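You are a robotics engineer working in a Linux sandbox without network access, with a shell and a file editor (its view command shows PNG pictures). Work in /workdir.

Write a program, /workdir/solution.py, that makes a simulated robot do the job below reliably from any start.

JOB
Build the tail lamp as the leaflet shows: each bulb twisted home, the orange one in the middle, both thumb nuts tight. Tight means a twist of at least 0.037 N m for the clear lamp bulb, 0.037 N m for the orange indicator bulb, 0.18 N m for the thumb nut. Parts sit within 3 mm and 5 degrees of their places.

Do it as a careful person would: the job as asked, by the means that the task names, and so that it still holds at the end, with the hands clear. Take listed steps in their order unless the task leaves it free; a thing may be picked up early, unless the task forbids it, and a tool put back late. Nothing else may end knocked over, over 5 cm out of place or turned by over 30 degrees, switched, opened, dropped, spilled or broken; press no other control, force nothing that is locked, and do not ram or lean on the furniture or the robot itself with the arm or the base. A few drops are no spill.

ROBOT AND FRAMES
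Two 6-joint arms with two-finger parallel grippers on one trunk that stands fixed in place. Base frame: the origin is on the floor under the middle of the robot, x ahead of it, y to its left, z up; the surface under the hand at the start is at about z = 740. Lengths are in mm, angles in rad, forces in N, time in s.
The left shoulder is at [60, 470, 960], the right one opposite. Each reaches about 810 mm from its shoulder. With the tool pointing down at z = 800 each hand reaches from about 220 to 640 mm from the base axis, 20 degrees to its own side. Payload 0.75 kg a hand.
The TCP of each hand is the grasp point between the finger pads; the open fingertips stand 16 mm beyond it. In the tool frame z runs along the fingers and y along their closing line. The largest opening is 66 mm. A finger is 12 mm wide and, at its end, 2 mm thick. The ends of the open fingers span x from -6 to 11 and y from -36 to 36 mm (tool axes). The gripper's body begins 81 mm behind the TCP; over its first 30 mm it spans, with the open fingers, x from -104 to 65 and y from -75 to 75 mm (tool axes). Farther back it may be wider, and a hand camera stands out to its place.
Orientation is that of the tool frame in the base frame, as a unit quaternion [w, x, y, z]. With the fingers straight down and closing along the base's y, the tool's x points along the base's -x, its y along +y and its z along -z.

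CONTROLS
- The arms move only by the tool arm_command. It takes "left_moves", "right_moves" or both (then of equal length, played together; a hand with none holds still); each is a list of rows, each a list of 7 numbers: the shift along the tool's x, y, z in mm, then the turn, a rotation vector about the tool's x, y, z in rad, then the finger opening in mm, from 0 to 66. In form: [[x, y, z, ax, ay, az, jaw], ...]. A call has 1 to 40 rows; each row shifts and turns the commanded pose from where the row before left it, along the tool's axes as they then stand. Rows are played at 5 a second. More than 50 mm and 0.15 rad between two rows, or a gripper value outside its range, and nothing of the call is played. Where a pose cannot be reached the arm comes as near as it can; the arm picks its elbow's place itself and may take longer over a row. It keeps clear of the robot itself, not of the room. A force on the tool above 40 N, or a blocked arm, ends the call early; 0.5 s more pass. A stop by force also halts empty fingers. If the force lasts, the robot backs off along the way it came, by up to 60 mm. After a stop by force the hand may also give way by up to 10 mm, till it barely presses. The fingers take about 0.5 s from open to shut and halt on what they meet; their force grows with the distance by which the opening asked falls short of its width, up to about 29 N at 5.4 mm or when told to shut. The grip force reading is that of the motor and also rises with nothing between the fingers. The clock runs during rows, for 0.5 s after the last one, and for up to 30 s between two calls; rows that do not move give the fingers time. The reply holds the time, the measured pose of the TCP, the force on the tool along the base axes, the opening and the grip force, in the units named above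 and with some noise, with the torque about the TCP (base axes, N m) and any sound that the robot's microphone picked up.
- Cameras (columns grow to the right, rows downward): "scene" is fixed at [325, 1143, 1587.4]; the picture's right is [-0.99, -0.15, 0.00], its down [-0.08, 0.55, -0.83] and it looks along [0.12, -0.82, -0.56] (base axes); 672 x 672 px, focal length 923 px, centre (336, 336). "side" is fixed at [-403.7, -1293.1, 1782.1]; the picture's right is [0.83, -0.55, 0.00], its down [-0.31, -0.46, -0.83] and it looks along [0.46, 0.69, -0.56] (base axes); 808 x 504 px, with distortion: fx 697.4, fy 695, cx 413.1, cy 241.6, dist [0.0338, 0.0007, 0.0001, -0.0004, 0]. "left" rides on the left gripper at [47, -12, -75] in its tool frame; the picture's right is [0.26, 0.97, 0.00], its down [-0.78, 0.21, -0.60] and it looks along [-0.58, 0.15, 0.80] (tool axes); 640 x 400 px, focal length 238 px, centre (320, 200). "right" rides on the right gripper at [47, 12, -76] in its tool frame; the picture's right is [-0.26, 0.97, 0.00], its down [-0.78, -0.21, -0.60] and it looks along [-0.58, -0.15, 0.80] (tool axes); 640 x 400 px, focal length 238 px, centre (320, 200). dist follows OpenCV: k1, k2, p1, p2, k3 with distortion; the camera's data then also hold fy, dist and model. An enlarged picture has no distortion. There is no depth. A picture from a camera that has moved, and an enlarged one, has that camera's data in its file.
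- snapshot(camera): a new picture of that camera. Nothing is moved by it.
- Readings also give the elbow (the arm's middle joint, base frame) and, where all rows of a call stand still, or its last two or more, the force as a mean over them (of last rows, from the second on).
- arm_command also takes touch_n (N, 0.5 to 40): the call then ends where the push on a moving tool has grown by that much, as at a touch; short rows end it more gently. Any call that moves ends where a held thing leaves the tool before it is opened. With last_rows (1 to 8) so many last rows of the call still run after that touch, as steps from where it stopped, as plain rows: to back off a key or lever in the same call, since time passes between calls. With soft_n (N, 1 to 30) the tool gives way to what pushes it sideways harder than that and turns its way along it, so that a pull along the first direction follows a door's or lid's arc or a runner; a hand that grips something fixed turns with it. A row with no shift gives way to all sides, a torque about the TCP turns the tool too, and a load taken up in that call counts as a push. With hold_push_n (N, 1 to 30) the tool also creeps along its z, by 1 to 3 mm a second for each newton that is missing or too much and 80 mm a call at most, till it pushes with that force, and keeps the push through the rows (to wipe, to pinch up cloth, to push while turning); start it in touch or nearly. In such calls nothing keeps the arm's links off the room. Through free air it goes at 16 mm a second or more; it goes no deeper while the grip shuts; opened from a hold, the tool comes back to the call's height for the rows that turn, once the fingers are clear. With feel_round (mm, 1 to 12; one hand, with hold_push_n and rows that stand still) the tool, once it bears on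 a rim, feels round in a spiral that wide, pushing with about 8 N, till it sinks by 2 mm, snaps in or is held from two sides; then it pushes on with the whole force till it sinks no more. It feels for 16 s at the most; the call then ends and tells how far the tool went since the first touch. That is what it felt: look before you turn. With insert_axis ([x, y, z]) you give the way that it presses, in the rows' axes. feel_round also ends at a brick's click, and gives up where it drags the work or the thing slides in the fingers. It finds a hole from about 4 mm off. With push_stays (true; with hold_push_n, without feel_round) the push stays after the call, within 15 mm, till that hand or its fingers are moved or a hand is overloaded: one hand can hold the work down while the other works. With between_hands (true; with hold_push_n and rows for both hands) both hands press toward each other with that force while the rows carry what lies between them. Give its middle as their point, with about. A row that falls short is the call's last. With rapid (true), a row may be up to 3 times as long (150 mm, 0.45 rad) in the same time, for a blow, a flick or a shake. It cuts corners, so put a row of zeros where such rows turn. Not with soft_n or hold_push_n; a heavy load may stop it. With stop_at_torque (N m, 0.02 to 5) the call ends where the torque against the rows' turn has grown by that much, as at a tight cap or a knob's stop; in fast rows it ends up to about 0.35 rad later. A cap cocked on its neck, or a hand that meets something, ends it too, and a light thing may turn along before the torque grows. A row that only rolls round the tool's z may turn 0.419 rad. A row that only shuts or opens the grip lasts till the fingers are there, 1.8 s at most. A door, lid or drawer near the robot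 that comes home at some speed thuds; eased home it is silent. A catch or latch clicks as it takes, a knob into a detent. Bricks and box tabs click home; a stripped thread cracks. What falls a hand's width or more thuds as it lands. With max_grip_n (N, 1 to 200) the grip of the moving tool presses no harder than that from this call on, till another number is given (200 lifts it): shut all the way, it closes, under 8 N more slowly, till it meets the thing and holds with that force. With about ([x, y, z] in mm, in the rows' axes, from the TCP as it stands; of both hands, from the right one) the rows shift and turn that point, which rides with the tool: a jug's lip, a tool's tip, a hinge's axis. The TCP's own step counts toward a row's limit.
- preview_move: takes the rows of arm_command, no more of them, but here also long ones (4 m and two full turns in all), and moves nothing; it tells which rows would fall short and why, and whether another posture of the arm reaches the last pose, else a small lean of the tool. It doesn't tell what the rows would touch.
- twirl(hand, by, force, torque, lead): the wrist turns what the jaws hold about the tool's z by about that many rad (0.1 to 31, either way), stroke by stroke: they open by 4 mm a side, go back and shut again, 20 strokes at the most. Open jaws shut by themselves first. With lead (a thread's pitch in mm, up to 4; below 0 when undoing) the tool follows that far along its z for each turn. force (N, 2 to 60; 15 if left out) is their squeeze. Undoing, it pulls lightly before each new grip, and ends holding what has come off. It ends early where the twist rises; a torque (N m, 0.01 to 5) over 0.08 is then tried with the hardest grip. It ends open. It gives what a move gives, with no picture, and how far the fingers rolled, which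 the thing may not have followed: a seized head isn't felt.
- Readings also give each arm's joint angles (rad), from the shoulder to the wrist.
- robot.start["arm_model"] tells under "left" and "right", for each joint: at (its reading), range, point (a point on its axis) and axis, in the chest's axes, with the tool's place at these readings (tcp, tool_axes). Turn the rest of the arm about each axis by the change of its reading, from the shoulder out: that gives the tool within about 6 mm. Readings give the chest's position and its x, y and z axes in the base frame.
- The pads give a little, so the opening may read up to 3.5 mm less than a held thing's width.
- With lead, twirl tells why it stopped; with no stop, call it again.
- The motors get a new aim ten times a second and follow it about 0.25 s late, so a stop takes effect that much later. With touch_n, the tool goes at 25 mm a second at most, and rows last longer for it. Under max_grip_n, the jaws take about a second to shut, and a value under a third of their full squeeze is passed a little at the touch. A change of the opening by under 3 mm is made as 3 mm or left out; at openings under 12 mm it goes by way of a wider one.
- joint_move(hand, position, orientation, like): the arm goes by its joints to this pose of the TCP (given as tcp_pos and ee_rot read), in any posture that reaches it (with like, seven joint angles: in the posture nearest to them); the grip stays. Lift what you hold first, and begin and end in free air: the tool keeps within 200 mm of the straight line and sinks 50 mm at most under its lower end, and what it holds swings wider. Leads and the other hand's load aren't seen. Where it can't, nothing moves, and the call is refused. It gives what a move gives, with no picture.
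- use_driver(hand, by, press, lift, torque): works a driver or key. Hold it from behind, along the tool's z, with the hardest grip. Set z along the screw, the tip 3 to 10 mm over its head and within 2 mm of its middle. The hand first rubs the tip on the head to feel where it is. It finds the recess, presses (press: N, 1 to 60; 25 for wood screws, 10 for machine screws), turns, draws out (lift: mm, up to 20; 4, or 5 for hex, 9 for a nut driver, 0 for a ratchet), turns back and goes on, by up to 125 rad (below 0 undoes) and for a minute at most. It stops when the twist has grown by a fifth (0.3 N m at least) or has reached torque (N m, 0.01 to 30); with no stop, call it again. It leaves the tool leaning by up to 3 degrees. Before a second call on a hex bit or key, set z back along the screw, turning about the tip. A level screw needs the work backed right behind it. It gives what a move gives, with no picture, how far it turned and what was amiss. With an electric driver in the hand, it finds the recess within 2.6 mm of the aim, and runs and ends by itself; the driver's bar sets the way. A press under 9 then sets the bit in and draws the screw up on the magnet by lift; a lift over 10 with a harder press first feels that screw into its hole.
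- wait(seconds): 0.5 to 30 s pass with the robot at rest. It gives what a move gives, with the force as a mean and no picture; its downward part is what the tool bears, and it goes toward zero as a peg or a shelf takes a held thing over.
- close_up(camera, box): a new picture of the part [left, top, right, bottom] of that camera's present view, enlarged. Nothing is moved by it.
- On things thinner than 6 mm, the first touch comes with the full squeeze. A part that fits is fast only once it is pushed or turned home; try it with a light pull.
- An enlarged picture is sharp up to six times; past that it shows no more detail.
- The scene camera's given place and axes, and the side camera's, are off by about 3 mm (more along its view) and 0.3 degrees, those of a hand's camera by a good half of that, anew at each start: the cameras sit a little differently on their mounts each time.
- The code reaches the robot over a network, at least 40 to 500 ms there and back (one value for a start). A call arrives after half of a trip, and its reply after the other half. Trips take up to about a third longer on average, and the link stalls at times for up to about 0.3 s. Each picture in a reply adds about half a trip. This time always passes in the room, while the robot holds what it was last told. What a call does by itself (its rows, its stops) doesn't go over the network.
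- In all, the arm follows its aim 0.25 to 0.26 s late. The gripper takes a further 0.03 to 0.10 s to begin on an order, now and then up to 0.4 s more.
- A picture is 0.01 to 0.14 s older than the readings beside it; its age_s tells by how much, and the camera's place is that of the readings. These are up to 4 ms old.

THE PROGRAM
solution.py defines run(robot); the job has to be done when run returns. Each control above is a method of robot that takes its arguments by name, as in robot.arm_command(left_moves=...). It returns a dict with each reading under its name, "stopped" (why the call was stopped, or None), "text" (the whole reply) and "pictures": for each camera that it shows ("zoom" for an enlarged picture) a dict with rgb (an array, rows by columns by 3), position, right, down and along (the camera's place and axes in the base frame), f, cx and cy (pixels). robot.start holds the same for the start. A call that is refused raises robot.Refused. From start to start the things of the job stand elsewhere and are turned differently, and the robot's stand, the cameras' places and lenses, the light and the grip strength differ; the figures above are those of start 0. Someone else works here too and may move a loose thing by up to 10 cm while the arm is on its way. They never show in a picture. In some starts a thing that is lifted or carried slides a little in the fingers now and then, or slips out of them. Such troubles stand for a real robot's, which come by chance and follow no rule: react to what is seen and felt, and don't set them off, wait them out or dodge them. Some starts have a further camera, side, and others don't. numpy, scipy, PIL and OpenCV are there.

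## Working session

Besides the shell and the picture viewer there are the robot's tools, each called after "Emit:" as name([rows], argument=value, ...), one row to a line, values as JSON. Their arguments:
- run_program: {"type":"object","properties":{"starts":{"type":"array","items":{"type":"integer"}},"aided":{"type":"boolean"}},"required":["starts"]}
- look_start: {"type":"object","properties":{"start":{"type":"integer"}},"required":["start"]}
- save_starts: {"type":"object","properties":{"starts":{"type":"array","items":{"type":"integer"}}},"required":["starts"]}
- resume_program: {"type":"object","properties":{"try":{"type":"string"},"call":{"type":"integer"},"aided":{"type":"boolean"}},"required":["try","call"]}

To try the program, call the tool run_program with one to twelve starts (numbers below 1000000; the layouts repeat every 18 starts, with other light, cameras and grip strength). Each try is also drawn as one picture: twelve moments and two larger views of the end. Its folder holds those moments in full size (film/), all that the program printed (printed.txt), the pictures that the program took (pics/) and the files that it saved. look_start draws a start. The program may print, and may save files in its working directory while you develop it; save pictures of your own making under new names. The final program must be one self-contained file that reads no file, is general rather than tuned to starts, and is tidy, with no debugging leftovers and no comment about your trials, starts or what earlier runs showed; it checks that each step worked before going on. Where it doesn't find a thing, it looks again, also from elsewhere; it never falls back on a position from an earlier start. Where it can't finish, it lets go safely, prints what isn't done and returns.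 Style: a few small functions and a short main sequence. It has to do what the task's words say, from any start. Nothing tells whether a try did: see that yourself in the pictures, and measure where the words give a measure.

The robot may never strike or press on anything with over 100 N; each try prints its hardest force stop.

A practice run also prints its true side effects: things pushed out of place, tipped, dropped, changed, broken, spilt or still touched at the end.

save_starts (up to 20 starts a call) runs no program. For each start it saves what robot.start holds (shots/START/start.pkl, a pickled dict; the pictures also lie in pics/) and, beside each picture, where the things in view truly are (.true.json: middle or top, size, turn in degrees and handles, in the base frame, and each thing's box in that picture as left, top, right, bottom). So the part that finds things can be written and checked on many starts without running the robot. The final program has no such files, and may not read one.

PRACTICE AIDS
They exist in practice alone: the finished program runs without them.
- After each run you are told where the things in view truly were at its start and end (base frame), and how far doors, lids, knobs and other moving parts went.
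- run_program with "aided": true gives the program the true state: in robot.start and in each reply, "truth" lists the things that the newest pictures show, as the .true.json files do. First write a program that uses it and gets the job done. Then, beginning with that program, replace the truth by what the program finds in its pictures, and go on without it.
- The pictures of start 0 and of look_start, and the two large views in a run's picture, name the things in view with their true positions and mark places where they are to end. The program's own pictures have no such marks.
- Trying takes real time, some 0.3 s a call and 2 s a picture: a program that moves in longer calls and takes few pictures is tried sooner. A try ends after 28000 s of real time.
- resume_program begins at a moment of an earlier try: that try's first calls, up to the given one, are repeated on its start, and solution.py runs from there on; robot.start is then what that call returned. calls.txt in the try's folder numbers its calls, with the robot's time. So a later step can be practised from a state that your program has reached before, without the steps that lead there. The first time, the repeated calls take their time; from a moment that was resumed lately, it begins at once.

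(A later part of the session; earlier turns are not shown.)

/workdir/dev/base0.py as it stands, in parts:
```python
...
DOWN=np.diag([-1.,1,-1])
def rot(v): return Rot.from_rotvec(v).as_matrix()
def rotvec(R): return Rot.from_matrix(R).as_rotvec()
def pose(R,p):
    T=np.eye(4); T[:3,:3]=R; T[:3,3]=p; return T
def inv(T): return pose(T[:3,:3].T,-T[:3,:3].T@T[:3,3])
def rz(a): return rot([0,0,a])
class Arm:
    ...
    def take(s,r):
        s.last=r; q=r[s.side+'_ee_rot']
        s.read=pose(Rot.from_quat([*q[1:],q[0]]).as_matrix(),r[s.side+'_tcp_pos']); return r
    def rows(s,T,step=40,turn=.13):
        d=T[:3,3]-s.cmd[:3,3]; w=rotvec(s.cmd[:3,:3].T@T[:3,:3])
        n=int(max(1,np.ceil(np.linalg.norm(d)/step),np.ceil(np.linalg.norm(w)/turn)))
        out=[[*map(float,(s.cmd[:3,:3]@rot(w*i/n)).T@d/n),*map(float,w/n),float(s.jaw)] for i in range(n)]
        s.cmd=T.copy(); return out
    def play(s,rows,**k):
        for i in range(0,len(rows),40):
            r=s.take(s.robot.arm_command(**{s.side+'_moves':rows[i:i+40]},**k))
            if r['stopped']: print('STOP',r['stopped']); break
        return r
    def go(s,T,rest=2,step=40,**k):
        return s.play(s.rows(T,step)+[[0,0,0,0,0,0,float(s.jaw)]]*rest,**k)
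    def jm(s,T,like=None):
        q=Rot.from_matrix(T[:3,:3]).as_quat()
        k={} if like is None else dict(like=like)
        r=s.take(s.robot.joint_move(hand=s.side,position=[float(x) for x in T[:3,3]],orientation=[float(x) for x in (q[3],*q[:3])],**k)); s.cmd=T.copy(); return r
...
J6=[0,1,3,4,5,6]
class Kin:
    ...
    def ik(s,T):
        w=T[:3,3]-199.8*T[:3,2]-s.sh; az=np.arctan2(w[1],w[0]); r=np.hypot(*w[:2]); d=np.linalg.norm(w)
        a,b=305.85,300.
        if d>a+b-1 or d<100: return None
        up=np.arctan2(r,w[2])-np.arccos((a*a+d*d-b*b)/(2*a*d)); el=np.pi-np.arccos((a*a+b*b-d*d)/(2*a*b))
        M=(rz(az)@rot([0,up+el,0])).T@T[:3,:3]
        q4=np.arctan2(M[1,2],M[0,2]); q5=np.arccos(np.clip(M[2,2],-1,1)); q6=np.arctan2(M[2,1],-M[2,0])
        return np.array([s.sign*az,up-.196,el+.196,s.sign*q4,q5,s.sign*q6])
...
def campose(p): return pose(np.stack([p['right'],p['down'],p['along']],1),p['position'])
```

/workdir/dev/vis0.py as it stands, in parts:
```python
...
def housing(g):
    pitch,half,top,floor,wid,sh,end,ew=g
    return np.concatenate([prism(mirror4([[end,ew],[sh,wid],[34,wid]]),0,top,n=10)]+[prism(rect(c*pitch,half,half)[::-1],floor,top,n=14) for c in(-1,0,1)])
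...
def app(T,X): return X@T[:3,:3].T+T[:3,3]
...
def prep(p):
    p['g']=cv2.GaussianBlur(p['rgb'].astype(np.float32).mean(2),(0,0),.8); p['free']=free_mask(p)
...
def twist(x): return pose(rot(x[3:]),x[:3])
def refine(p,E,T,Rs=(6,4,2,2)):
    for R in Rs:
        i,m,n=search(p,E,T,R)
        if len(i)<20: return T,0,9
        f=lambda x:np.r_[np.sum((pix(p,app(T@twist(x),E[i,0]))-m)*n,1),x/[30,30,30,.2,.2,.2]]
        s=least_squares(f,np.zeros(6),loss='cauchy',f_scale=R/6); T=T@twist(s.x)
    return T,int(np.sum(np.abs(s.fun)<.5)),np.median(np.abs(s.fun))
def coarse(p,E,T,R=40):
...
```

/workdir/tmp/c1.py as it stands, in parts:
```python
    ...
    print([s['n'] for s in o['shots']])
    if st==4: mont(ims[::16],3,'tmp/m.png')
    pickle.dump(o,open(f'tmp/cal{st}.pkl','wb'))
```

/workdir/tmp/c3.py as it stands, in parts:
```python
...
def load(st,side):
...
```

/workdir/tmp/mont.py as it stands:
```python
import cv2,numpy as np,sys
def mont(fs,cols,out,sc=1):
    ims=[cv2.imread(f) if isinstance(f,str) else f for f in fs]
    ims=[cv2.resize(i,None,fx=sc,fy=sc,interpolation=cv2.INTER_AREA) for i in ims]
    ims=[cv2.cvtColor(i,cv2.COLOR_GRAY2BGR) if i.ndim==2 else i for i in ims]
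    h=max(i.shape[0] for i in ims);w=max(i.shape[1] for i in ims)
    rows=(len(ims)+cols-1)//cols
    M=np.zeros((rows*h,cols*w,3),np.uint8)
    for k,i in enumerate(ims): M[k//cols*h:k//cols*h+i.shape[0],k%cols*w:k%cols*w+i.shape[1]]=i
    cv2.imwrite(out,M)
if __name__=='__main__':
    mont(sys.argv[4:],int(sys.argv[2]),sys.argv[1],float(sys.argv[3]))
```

```bash
cd /workdir; cat > tmp/c4.py <<'E'
from c3 import *
def fk(K,q,x):
    T=pose(np.eye(3),K.sh)@twist(np.r_[x[6:9],np.radians(x[9:12])])@pose(np.eye(3),-K.sh)
    for j,(a,p,d) in enumerate(zip(K.axis,K.point,q+np.radians(x[:6])-K.at)):
        if len(x)>18 and j>0:
            e=x[12+6*j:18+6*j]; T=T@pose(np.eye(3),p)@twist(np.r_[e[:3],np.radians(e[3:])])@pose(np.eye(3),-p)
        R=cv2.Rodrigues(a*d)[0]; T=T@pose(R,p-R@p)
    return T@K.T0
for st in (4,2,28):
    for side in('left','right'):
        o,K,S=load(st,side)
        W=[np.linalg.cholesky(np.linalg.inv(np.linalg.inv(s['info'])*.5**2+np.diag([.2]*3+[.001]*3)**2)).T for s in S]
        for s in S: s['M']=inv(K.fk(s['q']))@s['cam']
        def err(x):
            out=[]; D=twist(np.r_[x[12:15],np.radians(x[15:18])])
            for s in S:
                E=inv(fk(K,s['q'],x)@s['M']@D)@o['H']@inv(s['T']); out.append(np.r_[E[:3,3],cv2.Rodrigues(E[:3,:3].copy())[0].ravel()])
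            return np.array(out)
        for sig in ([3]*6+[10,10,10,1,1,.3]+[2]*3+[.2]*3,[3]*6+[10,10,10,1,1,.3]+[2]*3+[.2]*3+[1,1,1,.3,.3,.3]*5):
            sig=np.array(sig)
            r=least_squares(lambda x:np.r_[np.concatenate([w@e for w,e in zip(W,err(x))]),x/sig],np.zeros(len(sig)),loss='soft_l1'); e=err(r.x)
            ec=np.array([app(twist(a),s['T'][:3,3])-s['T'][:3,3] for a,s in zip(e,S)])
            print(st,side,round(r.cost),np.median(np.abs(e),0)*1.48*[1,1,1,57,57,57],np.median(np.abs(ec),0)*1.48,*np.split(r.x[:18],[6,12]))
        print('    lag',np.degrees(np.std([s['lag'] for s in S],0)),np.degrees(np.mean([s['lag']*s['dir'] for s in S],0)),np.degrees(np.mean([s['lag'] for s in S],0)))
E
time python3 tmp/c4.py
```

```text
4 left 86 [0.45 0.58 0.42 0.12 0.07 0.06] [0.34 0.27 0.44] [ 1.33  0.04  0.02 -3.98 -0.6   3.8 ] [-0.17 -2.16 -1.21  0.13  0.13 -0.01] [-0.73  0.2  -0.12 -0.01  0.07  0.04]
4 left 66 [0.37 0.48 0.3  0.12 0.06 0.06] [0.16 0.22 0.41] [ 1.29  0.08 -0.01 -3.98 -0.6   3.76] [ 1.32 -3.93 -1.7   0.12  0.16 -0.01] [-0.66  0.95 -1.03 -0.    0.07  0.04]
    lag [0.3  0.67 0.58 0.46 0.32 0.43] [0.2  0.46 0.36 0.28 0.07 0.22] [-0.12 -1.02 -0.41  0.03 -0.18 -0.32]
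4 right 108 [0.6  0.89 0.43 0.11 0.09 0.07] [0.34 0.42 0.49] [-0.58  0.17  0.24  1.76  1.37  0.85] [ 4.71  0.51 -0.14 -0.   -0.21 -0.  ] [-1.1  -1.45  2.14 -0.06 -0.07 -0.04]
4 right 73 [0.48 0.64 0.37 0.12 0.1  0.08] [0.16 0.28 0.25] [-0.59  0.21  0.15  1.8   1.35  0.85] [ 6.62  2.69 -1.61  0.01 -0.21 -0.01] [-1.19 -0.27  0.61 -0.06 -0.07 -0.04]
    lag [0.24 0.76 0.83 0.44 0.42 0.54] [0.13 0.66 0.5  0.13 0.1  0.13] [ 0.21 -1.01 -0.9   0.01  0.19  0.18]
2 left 242 [0.62 0.6  0.42 0.13 0.12 0.09] [0.39 0.54 0.42] [ 1.2   0.05  0.17 -4.47  2.14  0.01] [ 7.71 -4.84  1.66  0.29  0.12 -0.01] [-0.23 -1.27  0.89 -0.12  0.05  0.04]
2 left 174 [0.52 0.65 0.45 0.12 0.09 0.07] [0.42 0.32 0.35] [ 1.29  0.12  0.05 -4.7   2.09 -0.05] [ 9.52 -6.62 -1.12  0.2   0.14 -0.01] [-0.25 -0.29 -0.32 -0.11  0.06  0.05]
    lag [0.25 0.62 0.56 0.34 0.35 0.43] [0.18 0.38 0.31 0.24 0.12 0.37] [ 0.03 -1.01 -0.3   0.01 -0.12 -0.05]
2 right 54 [0.39 0.44 0.26 0.07 0.06 0.05] [0.16 0.28 0.28] [-0.2  -0.05 -0.06  0.26  1.74  0.56] [ 5.65 -0.58 -0.22  0.03  0.26 -0.  ] [-0.28 -1.11 -2.52  0.07  0.05  0.04]
2 right 42 [0.34 0.39 0.22 0.07 0.06 0.04] [0.2  0.22 0.21] [-0.16 -0.07 -0.02  0.28  1.7   0.59] [ 6.54  1.06 -0.64  0.03  0.27 -0.  ] [-0.28 -0.93 -2.81  0.08  0.05  0.04]
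    lag [0.21 0.76 0.57 0.33 0.25 0.4 ] [ 0.13  0.66  0.34  0.24 -0.01  0.27] [ 0.03 -1.44 -0.35  0.09 -0.05  0.05]
28 left 64 [0.47 0.56 0.39 0.09 0.09 0.06] [0.21 0.17 0.4 ] [ 0.61 -0.17 -0.07 -3.3   0.54 -2.22] [-0.53 -4.89 -0.82  0.28  0.26 -0.  ] [ 0.18  0.77 -0.06 -0.13 -0.08 -0.05]
28 left 49 [0.36 0.48 0.32 0.09 0.07 0.05] [0.13 0.14 0.28] [ 0.69 -0.11 -0.2  -3.31  0.51 -2.21] [ 0.27 -6.05 -1.76  0.27  0.26 -0.01] [ 0.23  1.35 -0.87 -0.13 -0.07 -0.04]
    lag [0.31 0.76 0.67 0.4  0.31 0.56] [0.24 0.59 0.57 0.26 0.16 0.38] [-0.12 -0.99 -0.69  0.02  0.08 -0.22]
28 right 90 [0.62 0.57 0.41 0.13 0.08 0.05] [0.42 0.25 0.36] [-0.03 -0.21 -0.16  0.88  2.6   0.82] [ 9.75 -1.62 -1.04 -0.13  0.29 -0.  ] [-0.59 -0.25 -0.01  0.12  0.1   0.09]
28 right 59 [0.45 0.6  0.26 0.12 0.08 0.05] [0.18 0.2  0.2 ] [-0.04 -0.19 -0.16  0.92  2.62  0.93] [11.8   1.15 -2.15 -0.21  0.28 -0.  ] [-0.7   0.5  -1.01  0.12  0.1   0.09]
    lag [0.24 0.7  0.58 0.41 0.31 0.48] [0.21 0.66 0.35 0.17 0.12 0.32] [ 0.14 -1.37 -0.22  0.1  -0.15  0.02]
real	1m3.304s
user	1m16.866s
sys	0m0.052s
```

```bash
cd /workdir
cat > dev/e3.py <<'E'
def run(robot):
    arms={k:Arm(robot,k) for k in('left','right')}; K={k:Kin(robot.start,k) for k in arms}
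    out=[]
    for P in ([300,300,850],[420,130,850],[560,190,850]):
        q={}
        for k,a in arms.items():
            T=pose(DOWN,np.array(P)*[1,-K[k].sign,1]); a.jm(T); q[k]=K[k].ik(T)
        for s in [1]*12+[-1]*20+[1]*16:
            mv={}
            for k,a in arms.items():
                q[k]=q[k]+s*np.array([.0012,.0025,-.0025,.002,.002,.002]); mv[k+'_moves']=a.rows(K[k].fk(q[k]))+[[0,0,0,0,0,0,66]]*2
            r=robot.arm_command(**mv)
            for k,a in arms.items():
                a.take(r); out.append((k,q[k].copy(),K[k].ik(a.read),np.array(r[k+'_joint angles'])[J6],r[k+'_mean force']))
    pickle.dump(out,open('fr.pkl','wb'))
E
cat dev/base0.py dev/e3.py > solution.py; cat > tmp/c5.py <<'E'
from c3 import *
o,K,S=load(4,'left')
for s in S[:8]:
    q=s['q']; q=q+(q-K.ik(K.fk(q)))
    print(q/(2*np.pi/4096)%1, (q-np.array(s['reply']['left_joint angles'])[J6])*1000)
E
python3 tmp/c5.py
```

```text
[0.68 0.26 0.51 0.52 0.5  0.36] [ 2.98 -1.68  1.61 -0.47 -0.87  2.64]
[0.73 0.21 0.16 0.58 0.79 0.83] [ 1.92 -1.31  1.89 -0.3  -0.69  1.59]
[0.93 0.7  0.   0.59 0.07 0.35] [ 0.8  -0.88  1.2   0.01 -0.27  0.41]
[0.25 0.8  0.11 0.1  0.1  0.24] [ 2.32 -0.93  2.13 -0.43 -0.01  2.37]
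[0.36 0.32 0.46 0.35 0.74 0.57] [-0.36 -1.51  0.85 -1.18  0.99  1.1 ]
[0.29 0.51 0.06 0.32 0.24 0.59] [ 0.74 -0.75 -1.42 -0.21  1.3  -0.37]
[0.21 0.52 0.56 0.72 0.29 0.76] [ 1.13 -1.33  3.03 -0.8  -1.2   0.4 ]
[0.33 0.86 0.68 0.26 0.55 0.61] [ 1.39  0.58  1.36 -0.93  0.09  1.29]
```

Emit:
run_program(starts=[4], aided=true)

```text
start 4: the program ran to its end; ended at 219 s after 150 calls; force stops 0; side effects: none; picture: runs/006_start4/film.png
truly, at the start (base frame, mm): lamp housing middle [418.0, 12.0, 763.0], turned 93.0 degrees; red lens middle [355.0, 321.0, 762.0], turned -31.0 degrees; orange lens middle [288.0, 198.0, 762.0], turned -22.0 degrees; clear lens middle [552.0, 239.0, 762.0], turned -155.0 degrees; lamp bezel middle [537.0, 16.0, 744.0], turned -86.0 degrees; clear lamp bulb middle [559.0, -226.0, 751.0], turned -50.0 degrees; orange indicator bulb middle [294.0, -217.0, 751.0], turned 92.0 degrees; clear lamp bulb middle [543.0, -299.0, 751.0], turned -108.0 degrees; thumb nut middle [300.0, -420.0, 748.0], turned 44.0 degrees; thumb nut middle [274.0, -81.0, 748.0], turned -150.0 degrees; bulb block middle [400.0, -290.0, 748.0], turned -90.0 degrees
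truly, at the end (base frame, mm): lamp housing middle [418.0, 12.0, 763.0], turned 93.0 degrees; red lens middle [355.0, 321.0, 762.0], turned -31.0 degrees; orange lens middle [260.0, 156.0, 762.0], turned -20.0 degrees; clear lens middle [552.0, 239.0, 762.0], turned -155.0 degrees; lamp bezel middle [537.0, 16.0, 744.0], turned -86.0 degrees; clear lamp bulb middle [559.0, -226.0, 751.0], turned -50.0 degrees; orange indicator bulb middle [294.0, -217.0, 751.0], turned 92.0 degrees; clear lamp bulb middle [543.0, -299.0, 751.0], turned -108.0 degrees; thumb nut middle [300.0, -420.0, 748.0], turned 44.0 degrees; thumb nut middle [274.0, -81.0, 748.0], turned -150.0 degrees; bulb block middle [400.0, -290.0, 748.0], turned -90.0 degrees; leaflet middle [781.0, 111.0, 873.0], turned -80.0 degrees
```

```bash
cd /workdir; cat > tmp/f1.py <<'E'
import sys; sys.path[:0]=['dev','tmp']
from vis0 import *
from mont import mont
o=pickle.load(open('runs/006_start4/fr.pkl','rb'))
ims=[]
for k in('left','right'):
    d=[x for x in o if x[0]==k]
    for j in range(6):
        im=np.full((300,300,3),255,np.uint8); sc=[12,5,5,8,8,8][j]*1000
        cv2.line(im,(0,300),(300,0),(200,200,200))
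        for g,col in enumerate([(255,0,0),(0,160,0),(0,0,255)]):
            dd=d[48*g:48*g+48]; c=np.array([x[1][j] for x in dd]); m=np.array([x[3][j] for x in dd]); c0=c.mean()
            P=np.c_[150+(c-c0)*sc*.8,150-(m-c0)*sc*.8].astype(np.int32)
            cv2.polylines(im,[P],0,col,1)
            for p in P: cv2.circle(im,tuple(map(int,p)),1,col,-1)
        cv2.putText(im,f'{k} q{j+1} span {300/sc/.8*1000:.0f} mrad',(5,15),0,.45,0); ims.append(im)
mont(ims,6,'tmp/m.png')
np.set_printoptions(precision=1,suppress=True,linewidth=150)
for x in [x for x in o if x[0]=='right'][54:66]: print((x[2]-x[3])*1000,x[3]*1000,(x[1]-x[3])*1000,x[4])
E
python3 tmp/f1.py
```

```text
[-0.1  1.4 -1.6 -2.   0.3  2.7] [ 759.  637. 1379.   12. 1161.  764.] [  6.2  -8.2 -19.4   2.    6.2   6.8] [-9.35, -9.9, 0.73]
[-0.1  0.6  0.4 -0.9 -1.   3.5] [ 761.  642. 1372.   14. 1166.  764.] [  5.4 -10.7 -14.9   2.    3.2   8.8] [-9.75, -10.29, 1.08]
[ 0.  -0.2  0.7 -0.8 -0.5  3.6] [ 763.  642. 1372.   14. 1166.  766.] [  4.6  -8.2 -17.4   4.    5.2   8.8] [-6.0, -6.7, 0.84]
[-0.  -2.5  4.7  0.8 -4.9 -1.4] [ 763.  646. 1368.   17. 1173.  775.] [  5.8  -9.7 -15.9   3.    0.2   1.8] [-9.28, -9.63, 0.85]
[ 0.9 -0.4 -0.5  0.8 -1.  -1.4] [ 764.  649. 1367.   17. 1173.  777.] [  6.  -10.2 -17.4   5.    2.2   1.8] [-8.8, -9.58, 0.73]
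[ 0.6 -0.5 -2.6 -0.1  1.8  1. ] [ 766.  653. 1365.   21. 1176.  777.] [  5.2 -11.7 -17.9   3.    1.2   3.8] [-9.74, -9.84, 0.7]
[ 0.6 -0.6 -1.  -0.1  1.4  1.1] [ 766.  653. 1360.   21. 1180.  777.] [  4.  -14.2 -10.4   1.   -4.8   1.8] [-9.52, -9.64, 0.72]
[ 0.7  0.  -2.3 -0.1  2.   1.3] [ 766.  653. 1360.   21. 1180.  777.] [  2.8 -16.7  -7.9  -1.   -6.8  -0.2] [-5.38, -5.1, 1.23]
[ 0.7  0.4 -2.8 -0.1  2.8  0.2] [ 766.  653. 1360.   21. 1171.  770.] [  1.6 -19.2  -5.4  -3.    0.2   4.8] [2.04, 2.61, 1.12]
[ 0.7 -0.8 -0.2 -0.1 -0.6  0.2] [ 766.  653. 1360.   21. 1173.  770.] [  0.4 -21.7  -2.9  -5.   -3.8   2.8] [2.12, 1.5, -0.15]
[ 1.  -1.5  1.8 -0.7 -2.4 -0.5] [ 766.  653. 1363.   14. 1166.  770.] [ -0.8 -24.2  -3.4   0.    1.2   0.8] [6.07, 5.85, -0.31]
[ 1.  -1.9  2.7 -0.7 -2.8 -0.5] [ 766.  653. 1363.   14. 1166.  770.] [ -2.  -26.7  -0.9  -2.   -0.8  -1.2] [4.85, 4.81, -1.25]
```

View /workdir/tmp/m.png

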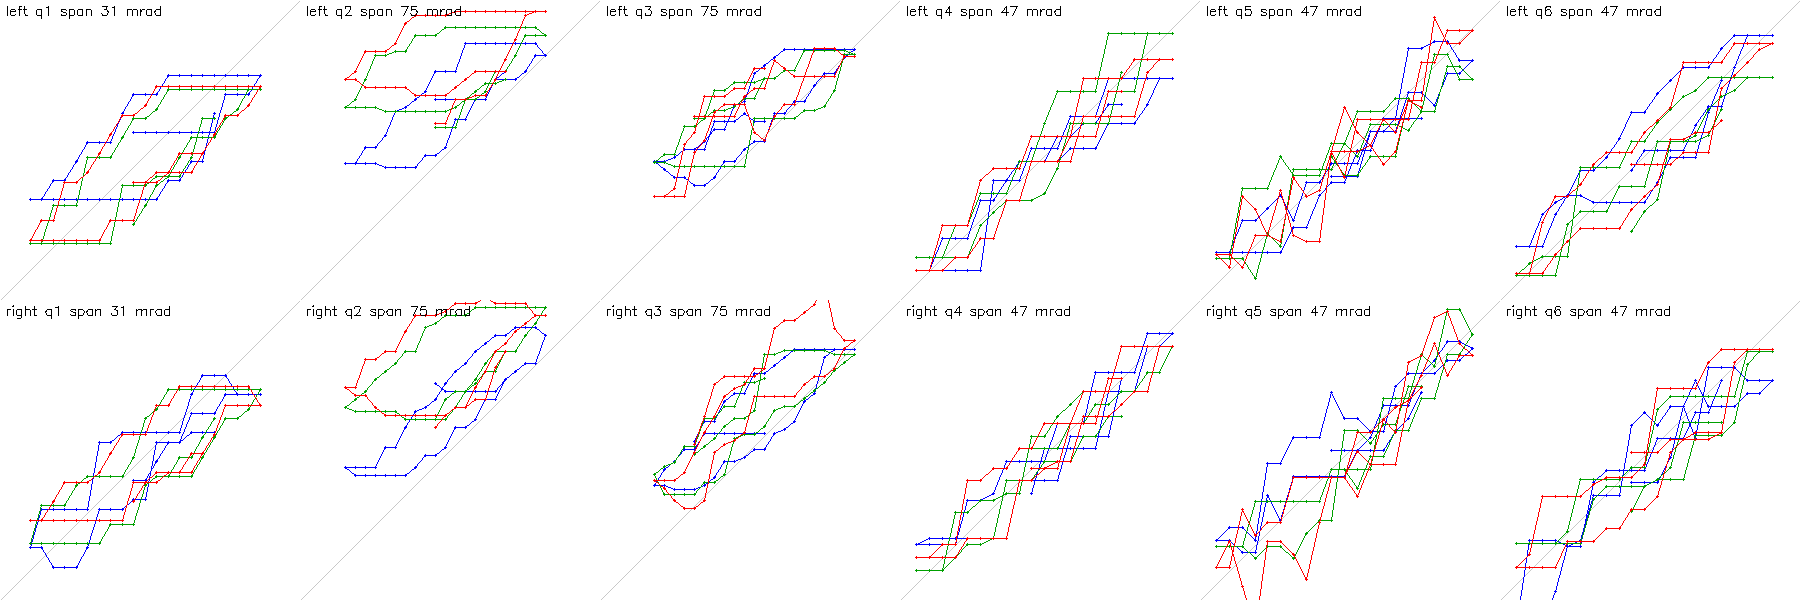

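```bash
cd /workdir; cat > dev/e4.py <<'E'
def run(robot):
    L=Arm(robot,'left'); L.jm(pose(DOWN,[330,600,1080]))
    a=Arm(robot,'right'); k='right'; M=inv(a.read)@campose(robot.start['pictures'][k])
    a.jm(pose(rz(np.pi/2)@DOWN,[418,-100,900])); a.go(pose(rz(np.pi/2)@DOWN,[418,-100,840]),rest=6)
    out=[]; Z=[0,0,0,0,0,0,66]
    def rec(tag,r):
        a.take(r); p=robot.snapshot(camera=k)['pictures'][k]; p['mount']=M; p['jaw']=66
        out.append((tag,a.read.copy(),r[k+'_joint angles'],r[k+'_mean force'],p))
    for i in range(10): rec('wait',robot.wait(seconds=1))
    for i in range(14): rec('zero',a.play([Z]*3))
    for i in range(30): rec('x',a.play([[.4,0,0,0,0,0,66],Z,Z]))
    for i in range(6): rec('wait',robot.wait(seconds=1))
    pickle.dump(out,open('fr.pkl','wb'))
E
cat dev/base0.py dev/e4.py > solution.py; cat > tmp/f2.py <<'E'
import sys; sys.path[:0]=['dev','tmp']
from vis0 import *
np.set_printoptions(precision=2,suppress=True,linewidth=170)
o=pickle.load(open('runs/007_start4/fr.pkl','rb'))
H=pickle.load(open('tmp/poses4.pkl','rb'))['H']; E=housing([67.8,32.2,20,15,38.1,102,151,21.1])
T=None
for tag,read,q,F,p in o:
    prep(p)
    if T is None: T=coarse(p,E,inv(campose(p))@H); T=refine(p,E,T)[0]; T0=T; C0=campose(p); r0=read
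    T=refine(p,E,T)[0]; M=p['mount']
    print(tag,(inv(r0)@read)[:3,3],(M@inv(C0)@campose(p)@inv(M))[:3,3],(M@T0@inv(T)@inv(M))[:3,3],(np.array(q)[J6]*1000).astype(int),np.round(F,1))
E
```

```text
(no output)
```

Emit:
run_program(starts=[4], aided=true)

```text
start 4: the program ran to its end; ended at 129 s after 123 calls; force stops 0; side effects: none; picture: runs/007_start4/film.png
truly, at the start (base frame, mm): lamp housing middle [418.0, 12.0, 763.0], turned 93.0 degrees; red lens middle [355.0, 321.0, 762.0], turned -31.0 degrees; orange lens middle [288.0, 198.0, 762.0], turned -22.0 degrees; clear lens middle [552.0, 239.0, 762.0], turned -155.0 degrees; lamp bezel middle [537.0, 16.0, 744.0], turned -86.0 degrees; clear lamp bulb middle [559.0, -226.0, 751.0], turned -50.0 degrees; orange indicator bulb middle [294.0, -217.0, 751.0], turned 92.0 degrees; clear lamp bulb middle [543.0, -299.0, 751.0], turned -108.0 degrees; thumb nut middle [300.0, -420.0, 748.0], turned 44.0 degrees; thumb nut middle [274.0, -81.0, 748.0], turned -150.0 degrees; bulb block middle [400.0, -290.0, 748.0], turned -90.0 degrees
truly, at the end (base frame, mm): lamp housing middle [418.0, 12.0, 763.0], turned 93.0 degrees; red lens middle [355.0, 321.0, 762.0], turned -31.0 degrees; orange lens middle [288.0, 198.0, 762.0], turned -22.0 degrees; clear lens middle [552.0, 239.0, 762.0], turned -155.0 degrees; lamp bezel middle [537.0, 16.0, 744.0], turned -86.0 degrees; clear lamp bulb middle [559.0, -226.0, 751.0], turned -50.0 degrees; orange indicator bulb middle [294.0, -217.0, 751.0], turned 92.0 degrees; clear lamp bulb middle [543.0, -299.0, 751.0], turned -108.0 degrees; thumb nut middle [300.0, -420.0, 748.0], turned 44.0 degrees; thumb nut middle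 [274.0, -81.0, 748.0], turned -150.0 degrees; bulb block middle [400.0, -290.0, 748.0], turned -90.0 degrees; leaflet middle [781.0, 111.0, 873.0], turned -80.0 degrees
```

```bash
cd /workdir; python3 tmp/f2.py
```

```text
wait [0. 0. 0.] [ 0.   -0.01  0.01] [-0.03 -0.05 -0.  ] [ 805  693 1281    0 1180 -763] [1.2 0.7 3.5]
wait [-0.1  0.5  0.6] [0.18 0.26 0.57] [0.07 0.23 0.64] [ 805  693 1281    0 1180 -763] [0.7 0.3 3.3]
wait [0.09 0.69 1.01] [0.14 0.42 1.02] [0.24 0.35 1.01] [ 805  695 1283    0 1180 -763] [0.7 0.  2.9]
wait [0.39 0.99 1.41] [0.19 0.67 1.46] [0.34 0.6  1.44] [ 806  695 1283    0 1180 -763] [ 0.1 -0.4  2.5]
wait [0.49 1.18 1.71] [0.42 1.01 1.89] [0.43 0.82 1.87] [ 806  695 1285    0 1180 -763] [-0.  -0.5  2.6]
wait [0.49 1.58 2.12] [0.47 1.25 2.23] [0.58 1.06 2.17] [ 806  696 1285    0 1180 -763] [-0.1 -0.8  2.1]
wait [0.58 1.68 2.42] [0.6  1.41 2.56] [0.61 1.12 2.35] [ 806  696 1285    0 1180 -763] [-0.  -1.   2.2]
wait [0.58 1.67 2.82] [0.64 1.54 2.89] [0.7  1.39 2.74] [ 806  696 1285    0 1180 -763] [-0.4 -1.2  1.8]
wait [0.58 1.77 3.02] [0.77 1.67 3.11] [0.71 1.33 3.07] [ 806  696 1285    0 1180 -763] [-0.6 -1.2  2. ]
wait [0.58 1.87 3.32] [0.6  1.6  3.34] [0.69 1.4  3.28] [ 806  696 1286    0 1180 -763] [-0.4 -1.1  1.8]
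zero [0.78 2.07 3.42] [0.62 1.72 3.55] [0.75 1.51 3.4 ] [ 806  696 1286    0 1180 -763] [-0.9 -1.1  1.5]
zero [0.78 2.17 3.63] [0.64 1.74 3.67] [0.78 1.62 3.64] [ 806  698 1286    0 1180 -763] [-0.5 -1.2  1.4]
zero [0.77 2.27 3.83] [0.66 1.86 3.89] [0.84 1.82 3.75] [ 806  698 1286    0 1180 -763] [-0.9 -1.   1.3]
zero [0.77 2.36 3.93] [0.57 1.98 3.89] [0.82 1.89 3.92] [ 806  698 1286    0 1180 -763] [-0.7 -1.3  1.3]
zero [0.67 2.16 4.12] [0.59 2.09 4.01] [0.85 1.94 4.03] [ 806  698 1286    0 1180 -763] [-0.6 -1.5  1.3]
zero [0.77 2.26 4.33] [0.59 2.11 4.12] [0.85 1.94 4.22] [ 806  698 1286    0 1180 -763] [-0.8 -1.2  1.1]
zero [0.77 2.26 4.43] [0.61 2.22 4.23] [0.92 2.02 4.25] [ 806  698 1286    0 1180 -763] [-0.7 -1.3  1.3]
zero [0.77 2.36 4.53] [0.62 2.23 4.34] [0.89 2.02 4.34] [ 806  698 1286    0 1180 -763] [-0.8 -0.9  0.8]
zero [0.77 2.36 4.63] [0.53 2.34 4.45] [0.93 2.08 4.46] [ 806  698 1286    0 1180 -763] [-0.8 -0.9  1.3]
zero [0.97 2.46 4.63] [0.63 2.35 4.54] [0.93 2.14 4.54] [ 808  700 1286    0 1180 -763] [-0.7 -0.7  0.8]
zero [0.97 2.46 4.73] [0.64 2.36 4.65] [0.92 2.15 4.59] [ 808  700 1286    0 1180 -763] [-0.8 -0.7  1.1]
zero [0.97 2.56 4.83] [0.65 2.37 4.75] [0.94 2.24 4.7 ] [ 808  700 1286    0 1180 -763] [-0.4 -1.   0.6]
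zero [0.97 2.56 4.93] [0.66 2.48 4.86] [0.97 2.36 4.83] [ 808  700 1286    0 1180 -763] [-0.8 -1.1  0.9]
zero [0.96 2.55 5.03] [0.67 2.49 4.87] [0.91 2.28 4.86] [ 808  700 1286    0 1180 -761] [-0.7 -0.5  0.8]
x [0.96 2.55 5.03] [0.66 2.48 4.97] [0.96 2.31 4.79] [ 808  700 1286    0 1180 -761] [-4.7 -4.6  0.4]
x [0.96 2.45 5.03] [0.66 2.39 4.97] [0.9  2.12 4.91] [ 808  700 1286    0 1180 -763] [-0.7 -0.   0.7]
x [1.06 2.45 5.13] [0.76 2.28 4.98] [0.9 2.  5. ] [ 806  700 1286   -2 1180 -763] [-3.6 -2.9  0.5]
x [1.06 2.25 5.13] [0.76 2.17 5.07] [0.98 1.81 5.01] [ 806  700 1286   -2 1180 -763] [-3.9 -2.9  0.3]
x [1.36 1.95 5.13] [1.19 1.76 4.98] [1.28 1.6  5.05] [ 806  700 1286   -2 1180 -763] [-1.1  0.   0.9]
x [1.36 1.85 5.23] [1.28 1.66 4.98] [1.31 1.46 5.08] [ 806  700 1286   -2 1180 -763] [-4.  -3.1  0.4]
x [1.86 1.35 5.33] [1.77 0.97 5.28] [1.84 0.92 5.05] [ 805  702 1286   -2 1180 -764] [-0.5  1.   0.5]
x [1.76 1.25 5.13] [1.83 0.82 5.45] [1.79 0.57 5.26] [ 805  702 1286   -2 1178 -764] [3.3 3.9 1.3]
x [2.26 0.95 5.33] [2.24 0.44 5.57] [2.24 0.37 5.43] [ 803  702 1286   -2 1178 -766] [-0.8  0.2  1. ]
x [2.95 0.74 6.33] [2.55 0.55 6.17] [2.77 0.13 6.05] [ 803  702 1288   -2 1175 -768] [5.9 6.5 1. ]
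x [3.44 0.93 6.84] [3.43 0.56 7.05] [3.56 0.38 6.76] [ 801  702 1292   -2 1175 -768] [6.3 7.3 0.2]
x [3.74 1.03 7.04] [3.76 0.68 7.17] [3.86 0.49 6.83] [ 801  700 1293   -2 1175 -768] [ 5.8  6.4 -0.1]
x [4.34 0.53 6.94] [4.32 0.37 7.21] [ 4.37 -0.04  6.91] [ 799  700 1293   -2 1175 -770] [ 3.7  4.7 -0.3]
x [ 5.64 -0.08  7.55] [ 5.7  -0.43  7.61] [ 5.51 -0.74  7.34] [ 798  700 1295   -2 1173 -771] [ 6.   7.2 -0.6]
x [5.84 0.02 7.65] [ 5.93 -0.41  7.74] [ 5.67 -0.89  7.51] [ 798  700 1297   -2 1173 -771] [5.6 6.7 0.1]
x [ 6.53 -0.49  7.95] [ 6.48 -0.71  7.7 ] [ 6.34 -1.31  7.65] [ 796  700 1297   -2 1171 -773] [ 5.1  6.2 -0.6]
x [7.23 0.01 8.66] [ 7.15 -0.1   8.74] [ 7.12 -0.65  8.43] [ 796  700 1300   -2 1171 -773] [ 7.5  8.8 -0.8]
x [7.53 0.1  8.77] [ 7.37 -0.08  8.75] [ 7.39 -0.52  8.47] [ 794  698 1302   -2 1171 -773] [ 7.4  7.9 -1.1]
x [7.92 0.4  9.57] [7.74 0.2  9.43] [ 7.74 -0.39  9.17] [ 794  698 1306   -2 1168 -773] [ 7.8  8.8 -1.1]
x [8.12 0.5  9.57] [7.96 0.21 9.45] [ 7.94 -0.37  9.27] [ 794  698 1307   -2 1168 -775] [ 5.2  5.7 -1.5]
x [8.52 0.79 9.88] [8.59 0.66 9.98] [ 8.3  -0.17  9.71] [ 794  698 1309   -2 1166 -775] [ 7.8  8.6 -1.5]
x [8.72 0.89 9.88] [ 8.81  0.66 10.  ] [ 8.59 -0.03  9.8 ] [ 794  696 1309   -2 1166 -775] [ 7.9  8.8 -1.4]
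x [8.92 0.99 9.88] [ 9.02  0.67 10.01] [ 8.84 -0.11  9.64] [ 794  696 1311   -2 1166 -775] [ 6.9  7.9 -1.4]
x [9.42 0.29 9.98] [9.44 0.2  9.93] [ 9.53 -0.36  9.66] [ 792  696 1311   -2 1166 -777] [ 7.6  8.3 -1.7]
x [9.62 0.39 9.99] [9.66 0.2  9.83] [ 9.77 -0.45  9.57] [ 792  696 1312   -2 1166 -777] [ 6.9  8.1 -2. ]
x [10.71  1.08 11.  ] [10.54  0.69 10.81] [10.52  0.08 10.53] [ 792  695 1316   -2 1164 -777] [ 9.3 10.7 -2.3]
x [11.11  1.17 11.11] [10.85  0.91 10.93] [10.82  0.12 10.7 ] [ 792  695 1318   -2 1162 -777] [ 9.5 10.4 -2.5]
x [11.31  1.17 11.11] [11.07  0.93 10.83] [11.06  0.22 10.5 ] [ 791  695 1319   -2 1162 -777] [ 7.4  8.1 -2.7]
x [11.61  1.37 11.41] [11.38  1.14 11.25] [11.43  0.46 10.9 ] [ 791  693 1321   -2 1161 -777] [ 9.5 10.3 -2.7]
x [12.5   1.56 11.82] [12.31  1.14 11.78] [12.27  0.33 11.45] [ 789  693 1325   -2 1159 -778] [ 9.4 10.6 -2.6]
wait [12.81  1.56 11.72] [12.62  1.14 11.68] [12.59  0.4  11.32] [ 789  691 1326   -2 1159 -778] [ 9.1  9.9 -2.6]
wait [13.01  1.67 11.53] [12.82  1.14 11.48] [12.82  0.45 11.18] [ 789  691 1328   -2 1159 -778] [ 8.   8.6 -2.5]
wait [13.11  1.56 11.63] [13.04  1.14 11.39] [12.99  0.34 11.03] [ 789  691 1328   -2 1159 -780] [ 7.1  7.9 -2.5]
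wait [13.31  1.57 11.43] [13.13  1.12 11.19] [13.18  0.29 10.8 ] [ 789  689 1328   -2 1159 -780] [ 6.3  7.1 -2.5]
wait [13.41  1.47 11.23] [13.32  1.01 11.08] [13.41  0.46 10.71] [ 789  689 1330   -2 1159 -780] [ 5.6  6.5 -2.3]
wait [13.61  1.47 11.13] [13.4   0.99 10.87] [13.47  0.2  10.49] [ 789  688 1330   -2 1157 -780] [ 5.3  5.9 -2.3]
```

```bash
cd /workdir; cat > dev/e5.py <<'E'
def run(robot):
    arms={k:Arm(robot,k) for k in('left','right')}; K={k:Kin(robot.start,k) for k in arms}
    out=[]; rng=np.random.default_rng(0); Z=[0,0,0,0,0,0,66]
    def both(Ts,rest=0,step=40):
        mv={k+'_moves':arms[k].rows(T,step) for k,T in Ts.items()}; n=max(map(len,mv.values()))+rest
        r=robot.arm_command(**{k:v+[Z]*(n-len(v)) for k,v in mv.items()})
        for a in arms.values(): a.take(r)
    for k,a in arms.items(): a.jm(pose(DOWN,[400,-250*K[k].sign,900]))
    for t in range(5):
      P=np.array([rng.uniform(300,520),rng.uniform(130,250),820])
      for mode in range(4):
        G={k:pose(DOWN,P*[1,-K[k].sign,1]) for k in arms}
        both({k:pose(DOWN,G[k][:3,3]+[-60,-60*K[k].sign,50]) for k in arms}); both({k:pose(DOWN,G[k][:3,3]+[0,0,50]) for k in arms}); both(G,1,25)
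        for i in range(20):
            Ts={}
            for k,a in arms.items():
                e=G[k][:3,3]-a.read[:3,3]; w=rotvec(G[k][:3,:3]@a.read[:3,:3].T); out.append((mode,i,*e,*w))
                dz=np.array([0,0,-1.5*(i>=12)]); G[k][:3,3]+=dz
                g=[1,.6,.6,.8][mode]; Ts[k]=pose(rot(g*w)@a.cmd[:3,:3],a.cmd[:3,3]+g*e+dz)
                if mode==2: Ts[k]=pose(rot(.6*w*(i<3))@a.cmd[:3,:3],a.cmd[:3,3]+e*[.7,.7,.7 if i<3 else .2]+dz)
                if mode==3 and i>=4: Ts[k]=pose(rot(np.cross([0,0,-1],e)*.7/200)@a.cmd[:3,:3],a.cmd[:3,3]+e*[.7,.7,0]+dz)
            both(Ts)
    pickle.dump(out,open('fr.pkl','wb'))
E
cat dev/base0.py dev/e5.py > solution.py; cat > tmp/f3.py <<'E'
import numpy as np,pickle,sys,glob
np.set_printoptions(precision=1,suppress=True,linewidth=170)
for f in glob.glob(f'runs/{sys.argv[1]}_*/fr.pkl'):
  o=np.array(pickle.load(open(f,'rb')))
  for m in np.unique(o[:,0]):
    d=[o[(o[:,0]==m)&(o[:,1]==i)] for i in np.unique(o[:,1])]
    print(m,'xy ',np.array([np.hypot(x[:,2],x[:,3]).mean() for x in d])); print('    z  ',np.array([np.abs(x[:,4]).mean() for x in d])); print('    deg',np.array([57*np.linalg.norm(x[:,5:],axis=1).mean() for x in d]))
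E
```

```text
(no output)
```

Emit:
run_program(starts=[2], aided=true)

```text
start 2: the program ran to its end; ended at 532 s after 462 calls; force stops 0; side effects: none; picture: runs/008_start2/film.png
truly, at the start (base frame, mm): lamp housing middle [400.0, 108.0, 763.0], turned -90.0 degrees; red lens middle [557.0, 322.0, 762.0], turned 85.0 degrees; orange lens middle [283.0, 342.0, 762.0], turned -113.0 degrees; clear lens middle [466.0, 426.0, 762.0], turned -12.0 degrees; lamp bezel middle [546.0, 70.0, 744.0], turned -95.0 degrees; clear lamp bulb middle [409.0, -345.0, 751.0], turned -176.0 degrees; orange indicator bulb middle [314.0, -364.0, 751.0], turned -139.0 degrees; clear lamp bulb middle [521.0, -235.0, 751.0], turned 39.0 degrees; thumb nut middle [287.0, 144.0, 748.0], turned -137.0 degrees; thumb nut middle [277.0, -239.0, 748.0], turned 60.0 degrees; bulb block middle [400.0, -190.0, 748.0], turned -90.0 degrees
truly, at the end (base frame, mm): lamp housing middle [400.0, 108.0, 763.0], turned -90.0 degrees; red lens middle [557.0, 322.0, 762.0], turned 85.0 degrees; orange lens middle [283.0, 342.0, 762.0], turned -113.0 degrees; clear lens middle [466.0, 426.0, 762.0], turned -12.0 degrees; lamp bezel middle [546.0, 70.0, 744.0], turned -95.0 degrees; clear lamp bulb middle [409.0, -345.0, 751.0], turned -176.0 degrees; orange indicator bulb middle [314.0, -364.0, 751.0], turned -139.0 degrees; clear lamp bulb middle [521.0, -235.0, 751.0], turned 39.0 degrees; thumb nut middle [287.0, 144.0, 748.0], turned -137.0 degrees; thumb nut middle [277.0, -239.0, 748.0], turned 60.0 degrees; bulb block middle [400.0, -190.0, 748.0], turned -90.0 degrees; leaflet middle [792.0, 146.0, 873.0], turned -108.0 degrees
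```

```bash
cd /workdir; python3 tmp/f3.py 008
```

```text
0.0 xy  [2.5 2.4 2.4 1.8 1.3 1.5 1.5 1.1 1.  1.3 1.  1.5 1.4 1.4 1.5 1.6 1.9 1.2 0.9 1.3]
    z   [3.3 4.3 4.  2.5 1.7 0.8 0.7 1.1 1.2 1.3 1.  1.  0.9 2.  2.8 1.9 1.3 0.9 0.8 0.5]
    deg [0.6 0.7 0.6 0.5 0.2 0.3 0.4 0.3 0.3 0.4 0.4 0.5 0.4 0.4 0.4 0.5 0.5 0.4 0.3 0.4]
1.0 xy  [2.3 2.7 2.3 1.7 1.5 1.7 1.  1.  1.1 1.3 1.1 1.3 1.4 1.2 1.7 1.8 1.7 1.  1.2 1.3]
    z   [4.  4.8 5.1 4.3 3.4 2.9 1.8 1.2 1.1 1.  1.  1.1 1.  2.5 3.7 3.9 3.2 1.4 1.5 1.3]
    deg [0.6 0.8 0.7 0.6 0.5 0.5 0.3 0.4 0.4 0.4 0.3 0.4 0.4 0.4 0.5 0.6 0.6 0.4 0.4 0.4]
2.0 xy  [2.6 2.4 2.6 2.2 1.7 1.1 1.1 1.  1.1 0.9 0.9 0.9 1.  0.9 0.8 1.  1.2 1.5 0.8 0.8]
    z   [3.6 4.8 4.5 4.1 3.1 2.  1.2 0.9 0.7 1.  1.1 1.4 1.5 0.8 1.2 2.5 3.4 3.8 3.5 3.8]
    deg [0.6 0.7 0.8 0.8 0.8 0.7 0.6 0.6 0.6 0.5 0.5 0.6 0.6 0.6 0.5 0.4 0.4 0.5 0.5 0.5]
3.0 xy  [2.4 2.5 2.8 2.8 1.4 1.3 1.1 0.9 0.6 0.6 0.5 0.5 0.6 0.6 0.9 1.3 1.3 0.9 1.1 0.9]
    z   [4.2 5.5 5.6 4.3 1.9 1.1 1.  1.2 1.2 1.3 1.3 1.3 1.3 2.4 3.7 5.3 6.7 7.6 8.5 9.4]
    deg [0.6 0.7 0.8 0.8 0.5 0.3 0.4 0.4 0.4 0.4 0.3 0.4 0.4 0.4 0.4 0.5 0.6 0.6 0.6 0.6]
```

```bash
cd /workdir; cat > dev/e6.py <<'E'
def run(robot):
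    k='right'; a=Arm(robot,k); K=Kin(robot.start,k); out=[]; Z=[0,0,0,0,0,0,66]
    Arm(robot,'left').jm(pose(DOWN,[330,600,1080]))
    T=pose(DOWN,[420,-130,850]); a.jm(T); q=K.ik(T); D=inv(K.fk(q))@T; robot.wait(seconds=15)
    for j in (0,1,2,4):
        for s in [1]*30+[-1]*30:
            q[j]+=s*.0007
            r=a.play(a.rows(K.fk(q)@D)+[Z]*2)
            out.append((q.copy(),a.read.copy(),np.array(r[k+'_joint angles'])[J6],r[k+'_mean force'],r[k+'_moment'],r[k+'_elbow']))
    pickle.dump((robot.start['arm_model'],out),open('fr.pkl','wb'))
E
cat dev/base0.py dev/e6.py > solution.py; cat > tmp/plot.py <<'E'
import numpy as np,cv2
def plot(ys,title='',w=900,h=260):
    im=np.full((h,w,3),255,np.uint8); lo=min(np.min(y) for y in ys); hi=max(np.max(y) for y in ys)+1e-9
    for y,col in zip(ys,[(255,0,0),(0,160,0),(0,0,255),(0,0,0),(200,0,200)]):
        P=np.c_[np.linspace(5,w-5,len(y)),h-5-(np.array(y)-lo)/(hi-lo)*(h-25)].astype(np.int32); cv2.polylines(im,[P],0,col,1)
    cv2.putText(im,f'{title} [{lo:.2f},{hi:.2f}]',(5,15),0,.5,0); return im
E
cat > tmp/f4.py <<'E'
import sys; sys.path[:0]=['dev','tmp']
from vis0 import *
from mont import mont
from plot import plot
m,o=pickle.load(open('runs/009_start2/fr.pkl','rb')); K=Kin({'arm_model':m},'right')
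c=np.array([x[0] for x in o]); q=np.array([x[2] for x in o]); tau=[]
for x in o:
    T,ax,pt=K.fk(x[2],True); tau.append(-np.cross(ax,T[:3,3]-pt)@x[3]/1000-ax@x[4])
tau=np.array(tau); ims=[]
for j in range(6):
    kp=np.polyfit(c[:,j]-q[:,j],tau[:,j],1); kk=[400,200,200,30,30,30][j]
    ims.append(plot([1000*(c[:,j]-c[0,j]),1000*(q[:,j]-c[0,j]),1000*(q[:,j]+tau[:,j]/kk-c[0,j])],f'q{j+1} kp {kp[0]:.0f}'))
mont(ims,2,'tmp/m.png')
E
```

```text
(no output)
```

Emit:
run_program(starts=[2], aided=true)

```text
start 2: the program ran to its end; ended at 376 s after 243 calls; force stops 0; side effects: none; picture: runs/009_start2/film.png
truly, at the start (base frame, mm): lamp housing middle [400.0, 108.0, 763.0], turned -90.0 degrees; red lens middle [557.0, 322.0, 762.0], turned 85.0 degrees; orange lens middle [283.0, 342.0, 762.0], turned -113.0 degrees; clear lens middle [466.0, 426.0, 762.0], turned -12.0 degrees; lamp bezel middle [546.0, 70.0, 744.0], turned -95.0 degrees; clear lamp bulb middle [409.0, -345.0, 751.0], turned -176.0 degrees; orange indicator bulb middle [314.0, -364.0, 751.0], turned -139.0 degrees; clear lamp bulb middle [521.0, -235.0, 751.0], turned 39.0 degrees; thumb nut middle [287.0, 144.0, 748.0], turned -137.0 degrees; thumb nut middle [277.0, -239.0, 748.0], turned 60.0 degrees; bulb block middle [400.0, -190.0, 748.0], turned -90.0 degrees
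truly, at the end (base frame, mm): lamp housing middle [400.0, 108.0, 763.0], turned -90.0 degrees; red lens middle [557.0, 322.0, 762.0], turned 85.0 degrees; orange lens middle [283.0, 342.0, 762.0], turned -113.0 degrees; clear lens middle [466.0, 426.0, 762.0], turned -12.0 degrees; lamp bezel middle [546.0, 70.0, 744.0], turned -95.0 degrees; clear lamp bulb middle [409.0, -345.0, 751.0], turned -176.0 degrees; orange indicator bulb middle [314.0, -364.0, 751.0], turned -139.0 degrees; clear lamp bulb middle [521.0, -235.0, 751.0], turned 39.0 degrees; thumb nut middle [287.0, 144.0, 748.0], turned -137.0 degrees; thumb nut middle [277.0, -239.0, 748.0], turned 60.0 degrees; bulb block middle [400.0, -190.0, 748.0], turned -90.0 degrees
```

```bash
cd /workdir; python3 tmp/f4.py
```

```text
(no output)
```

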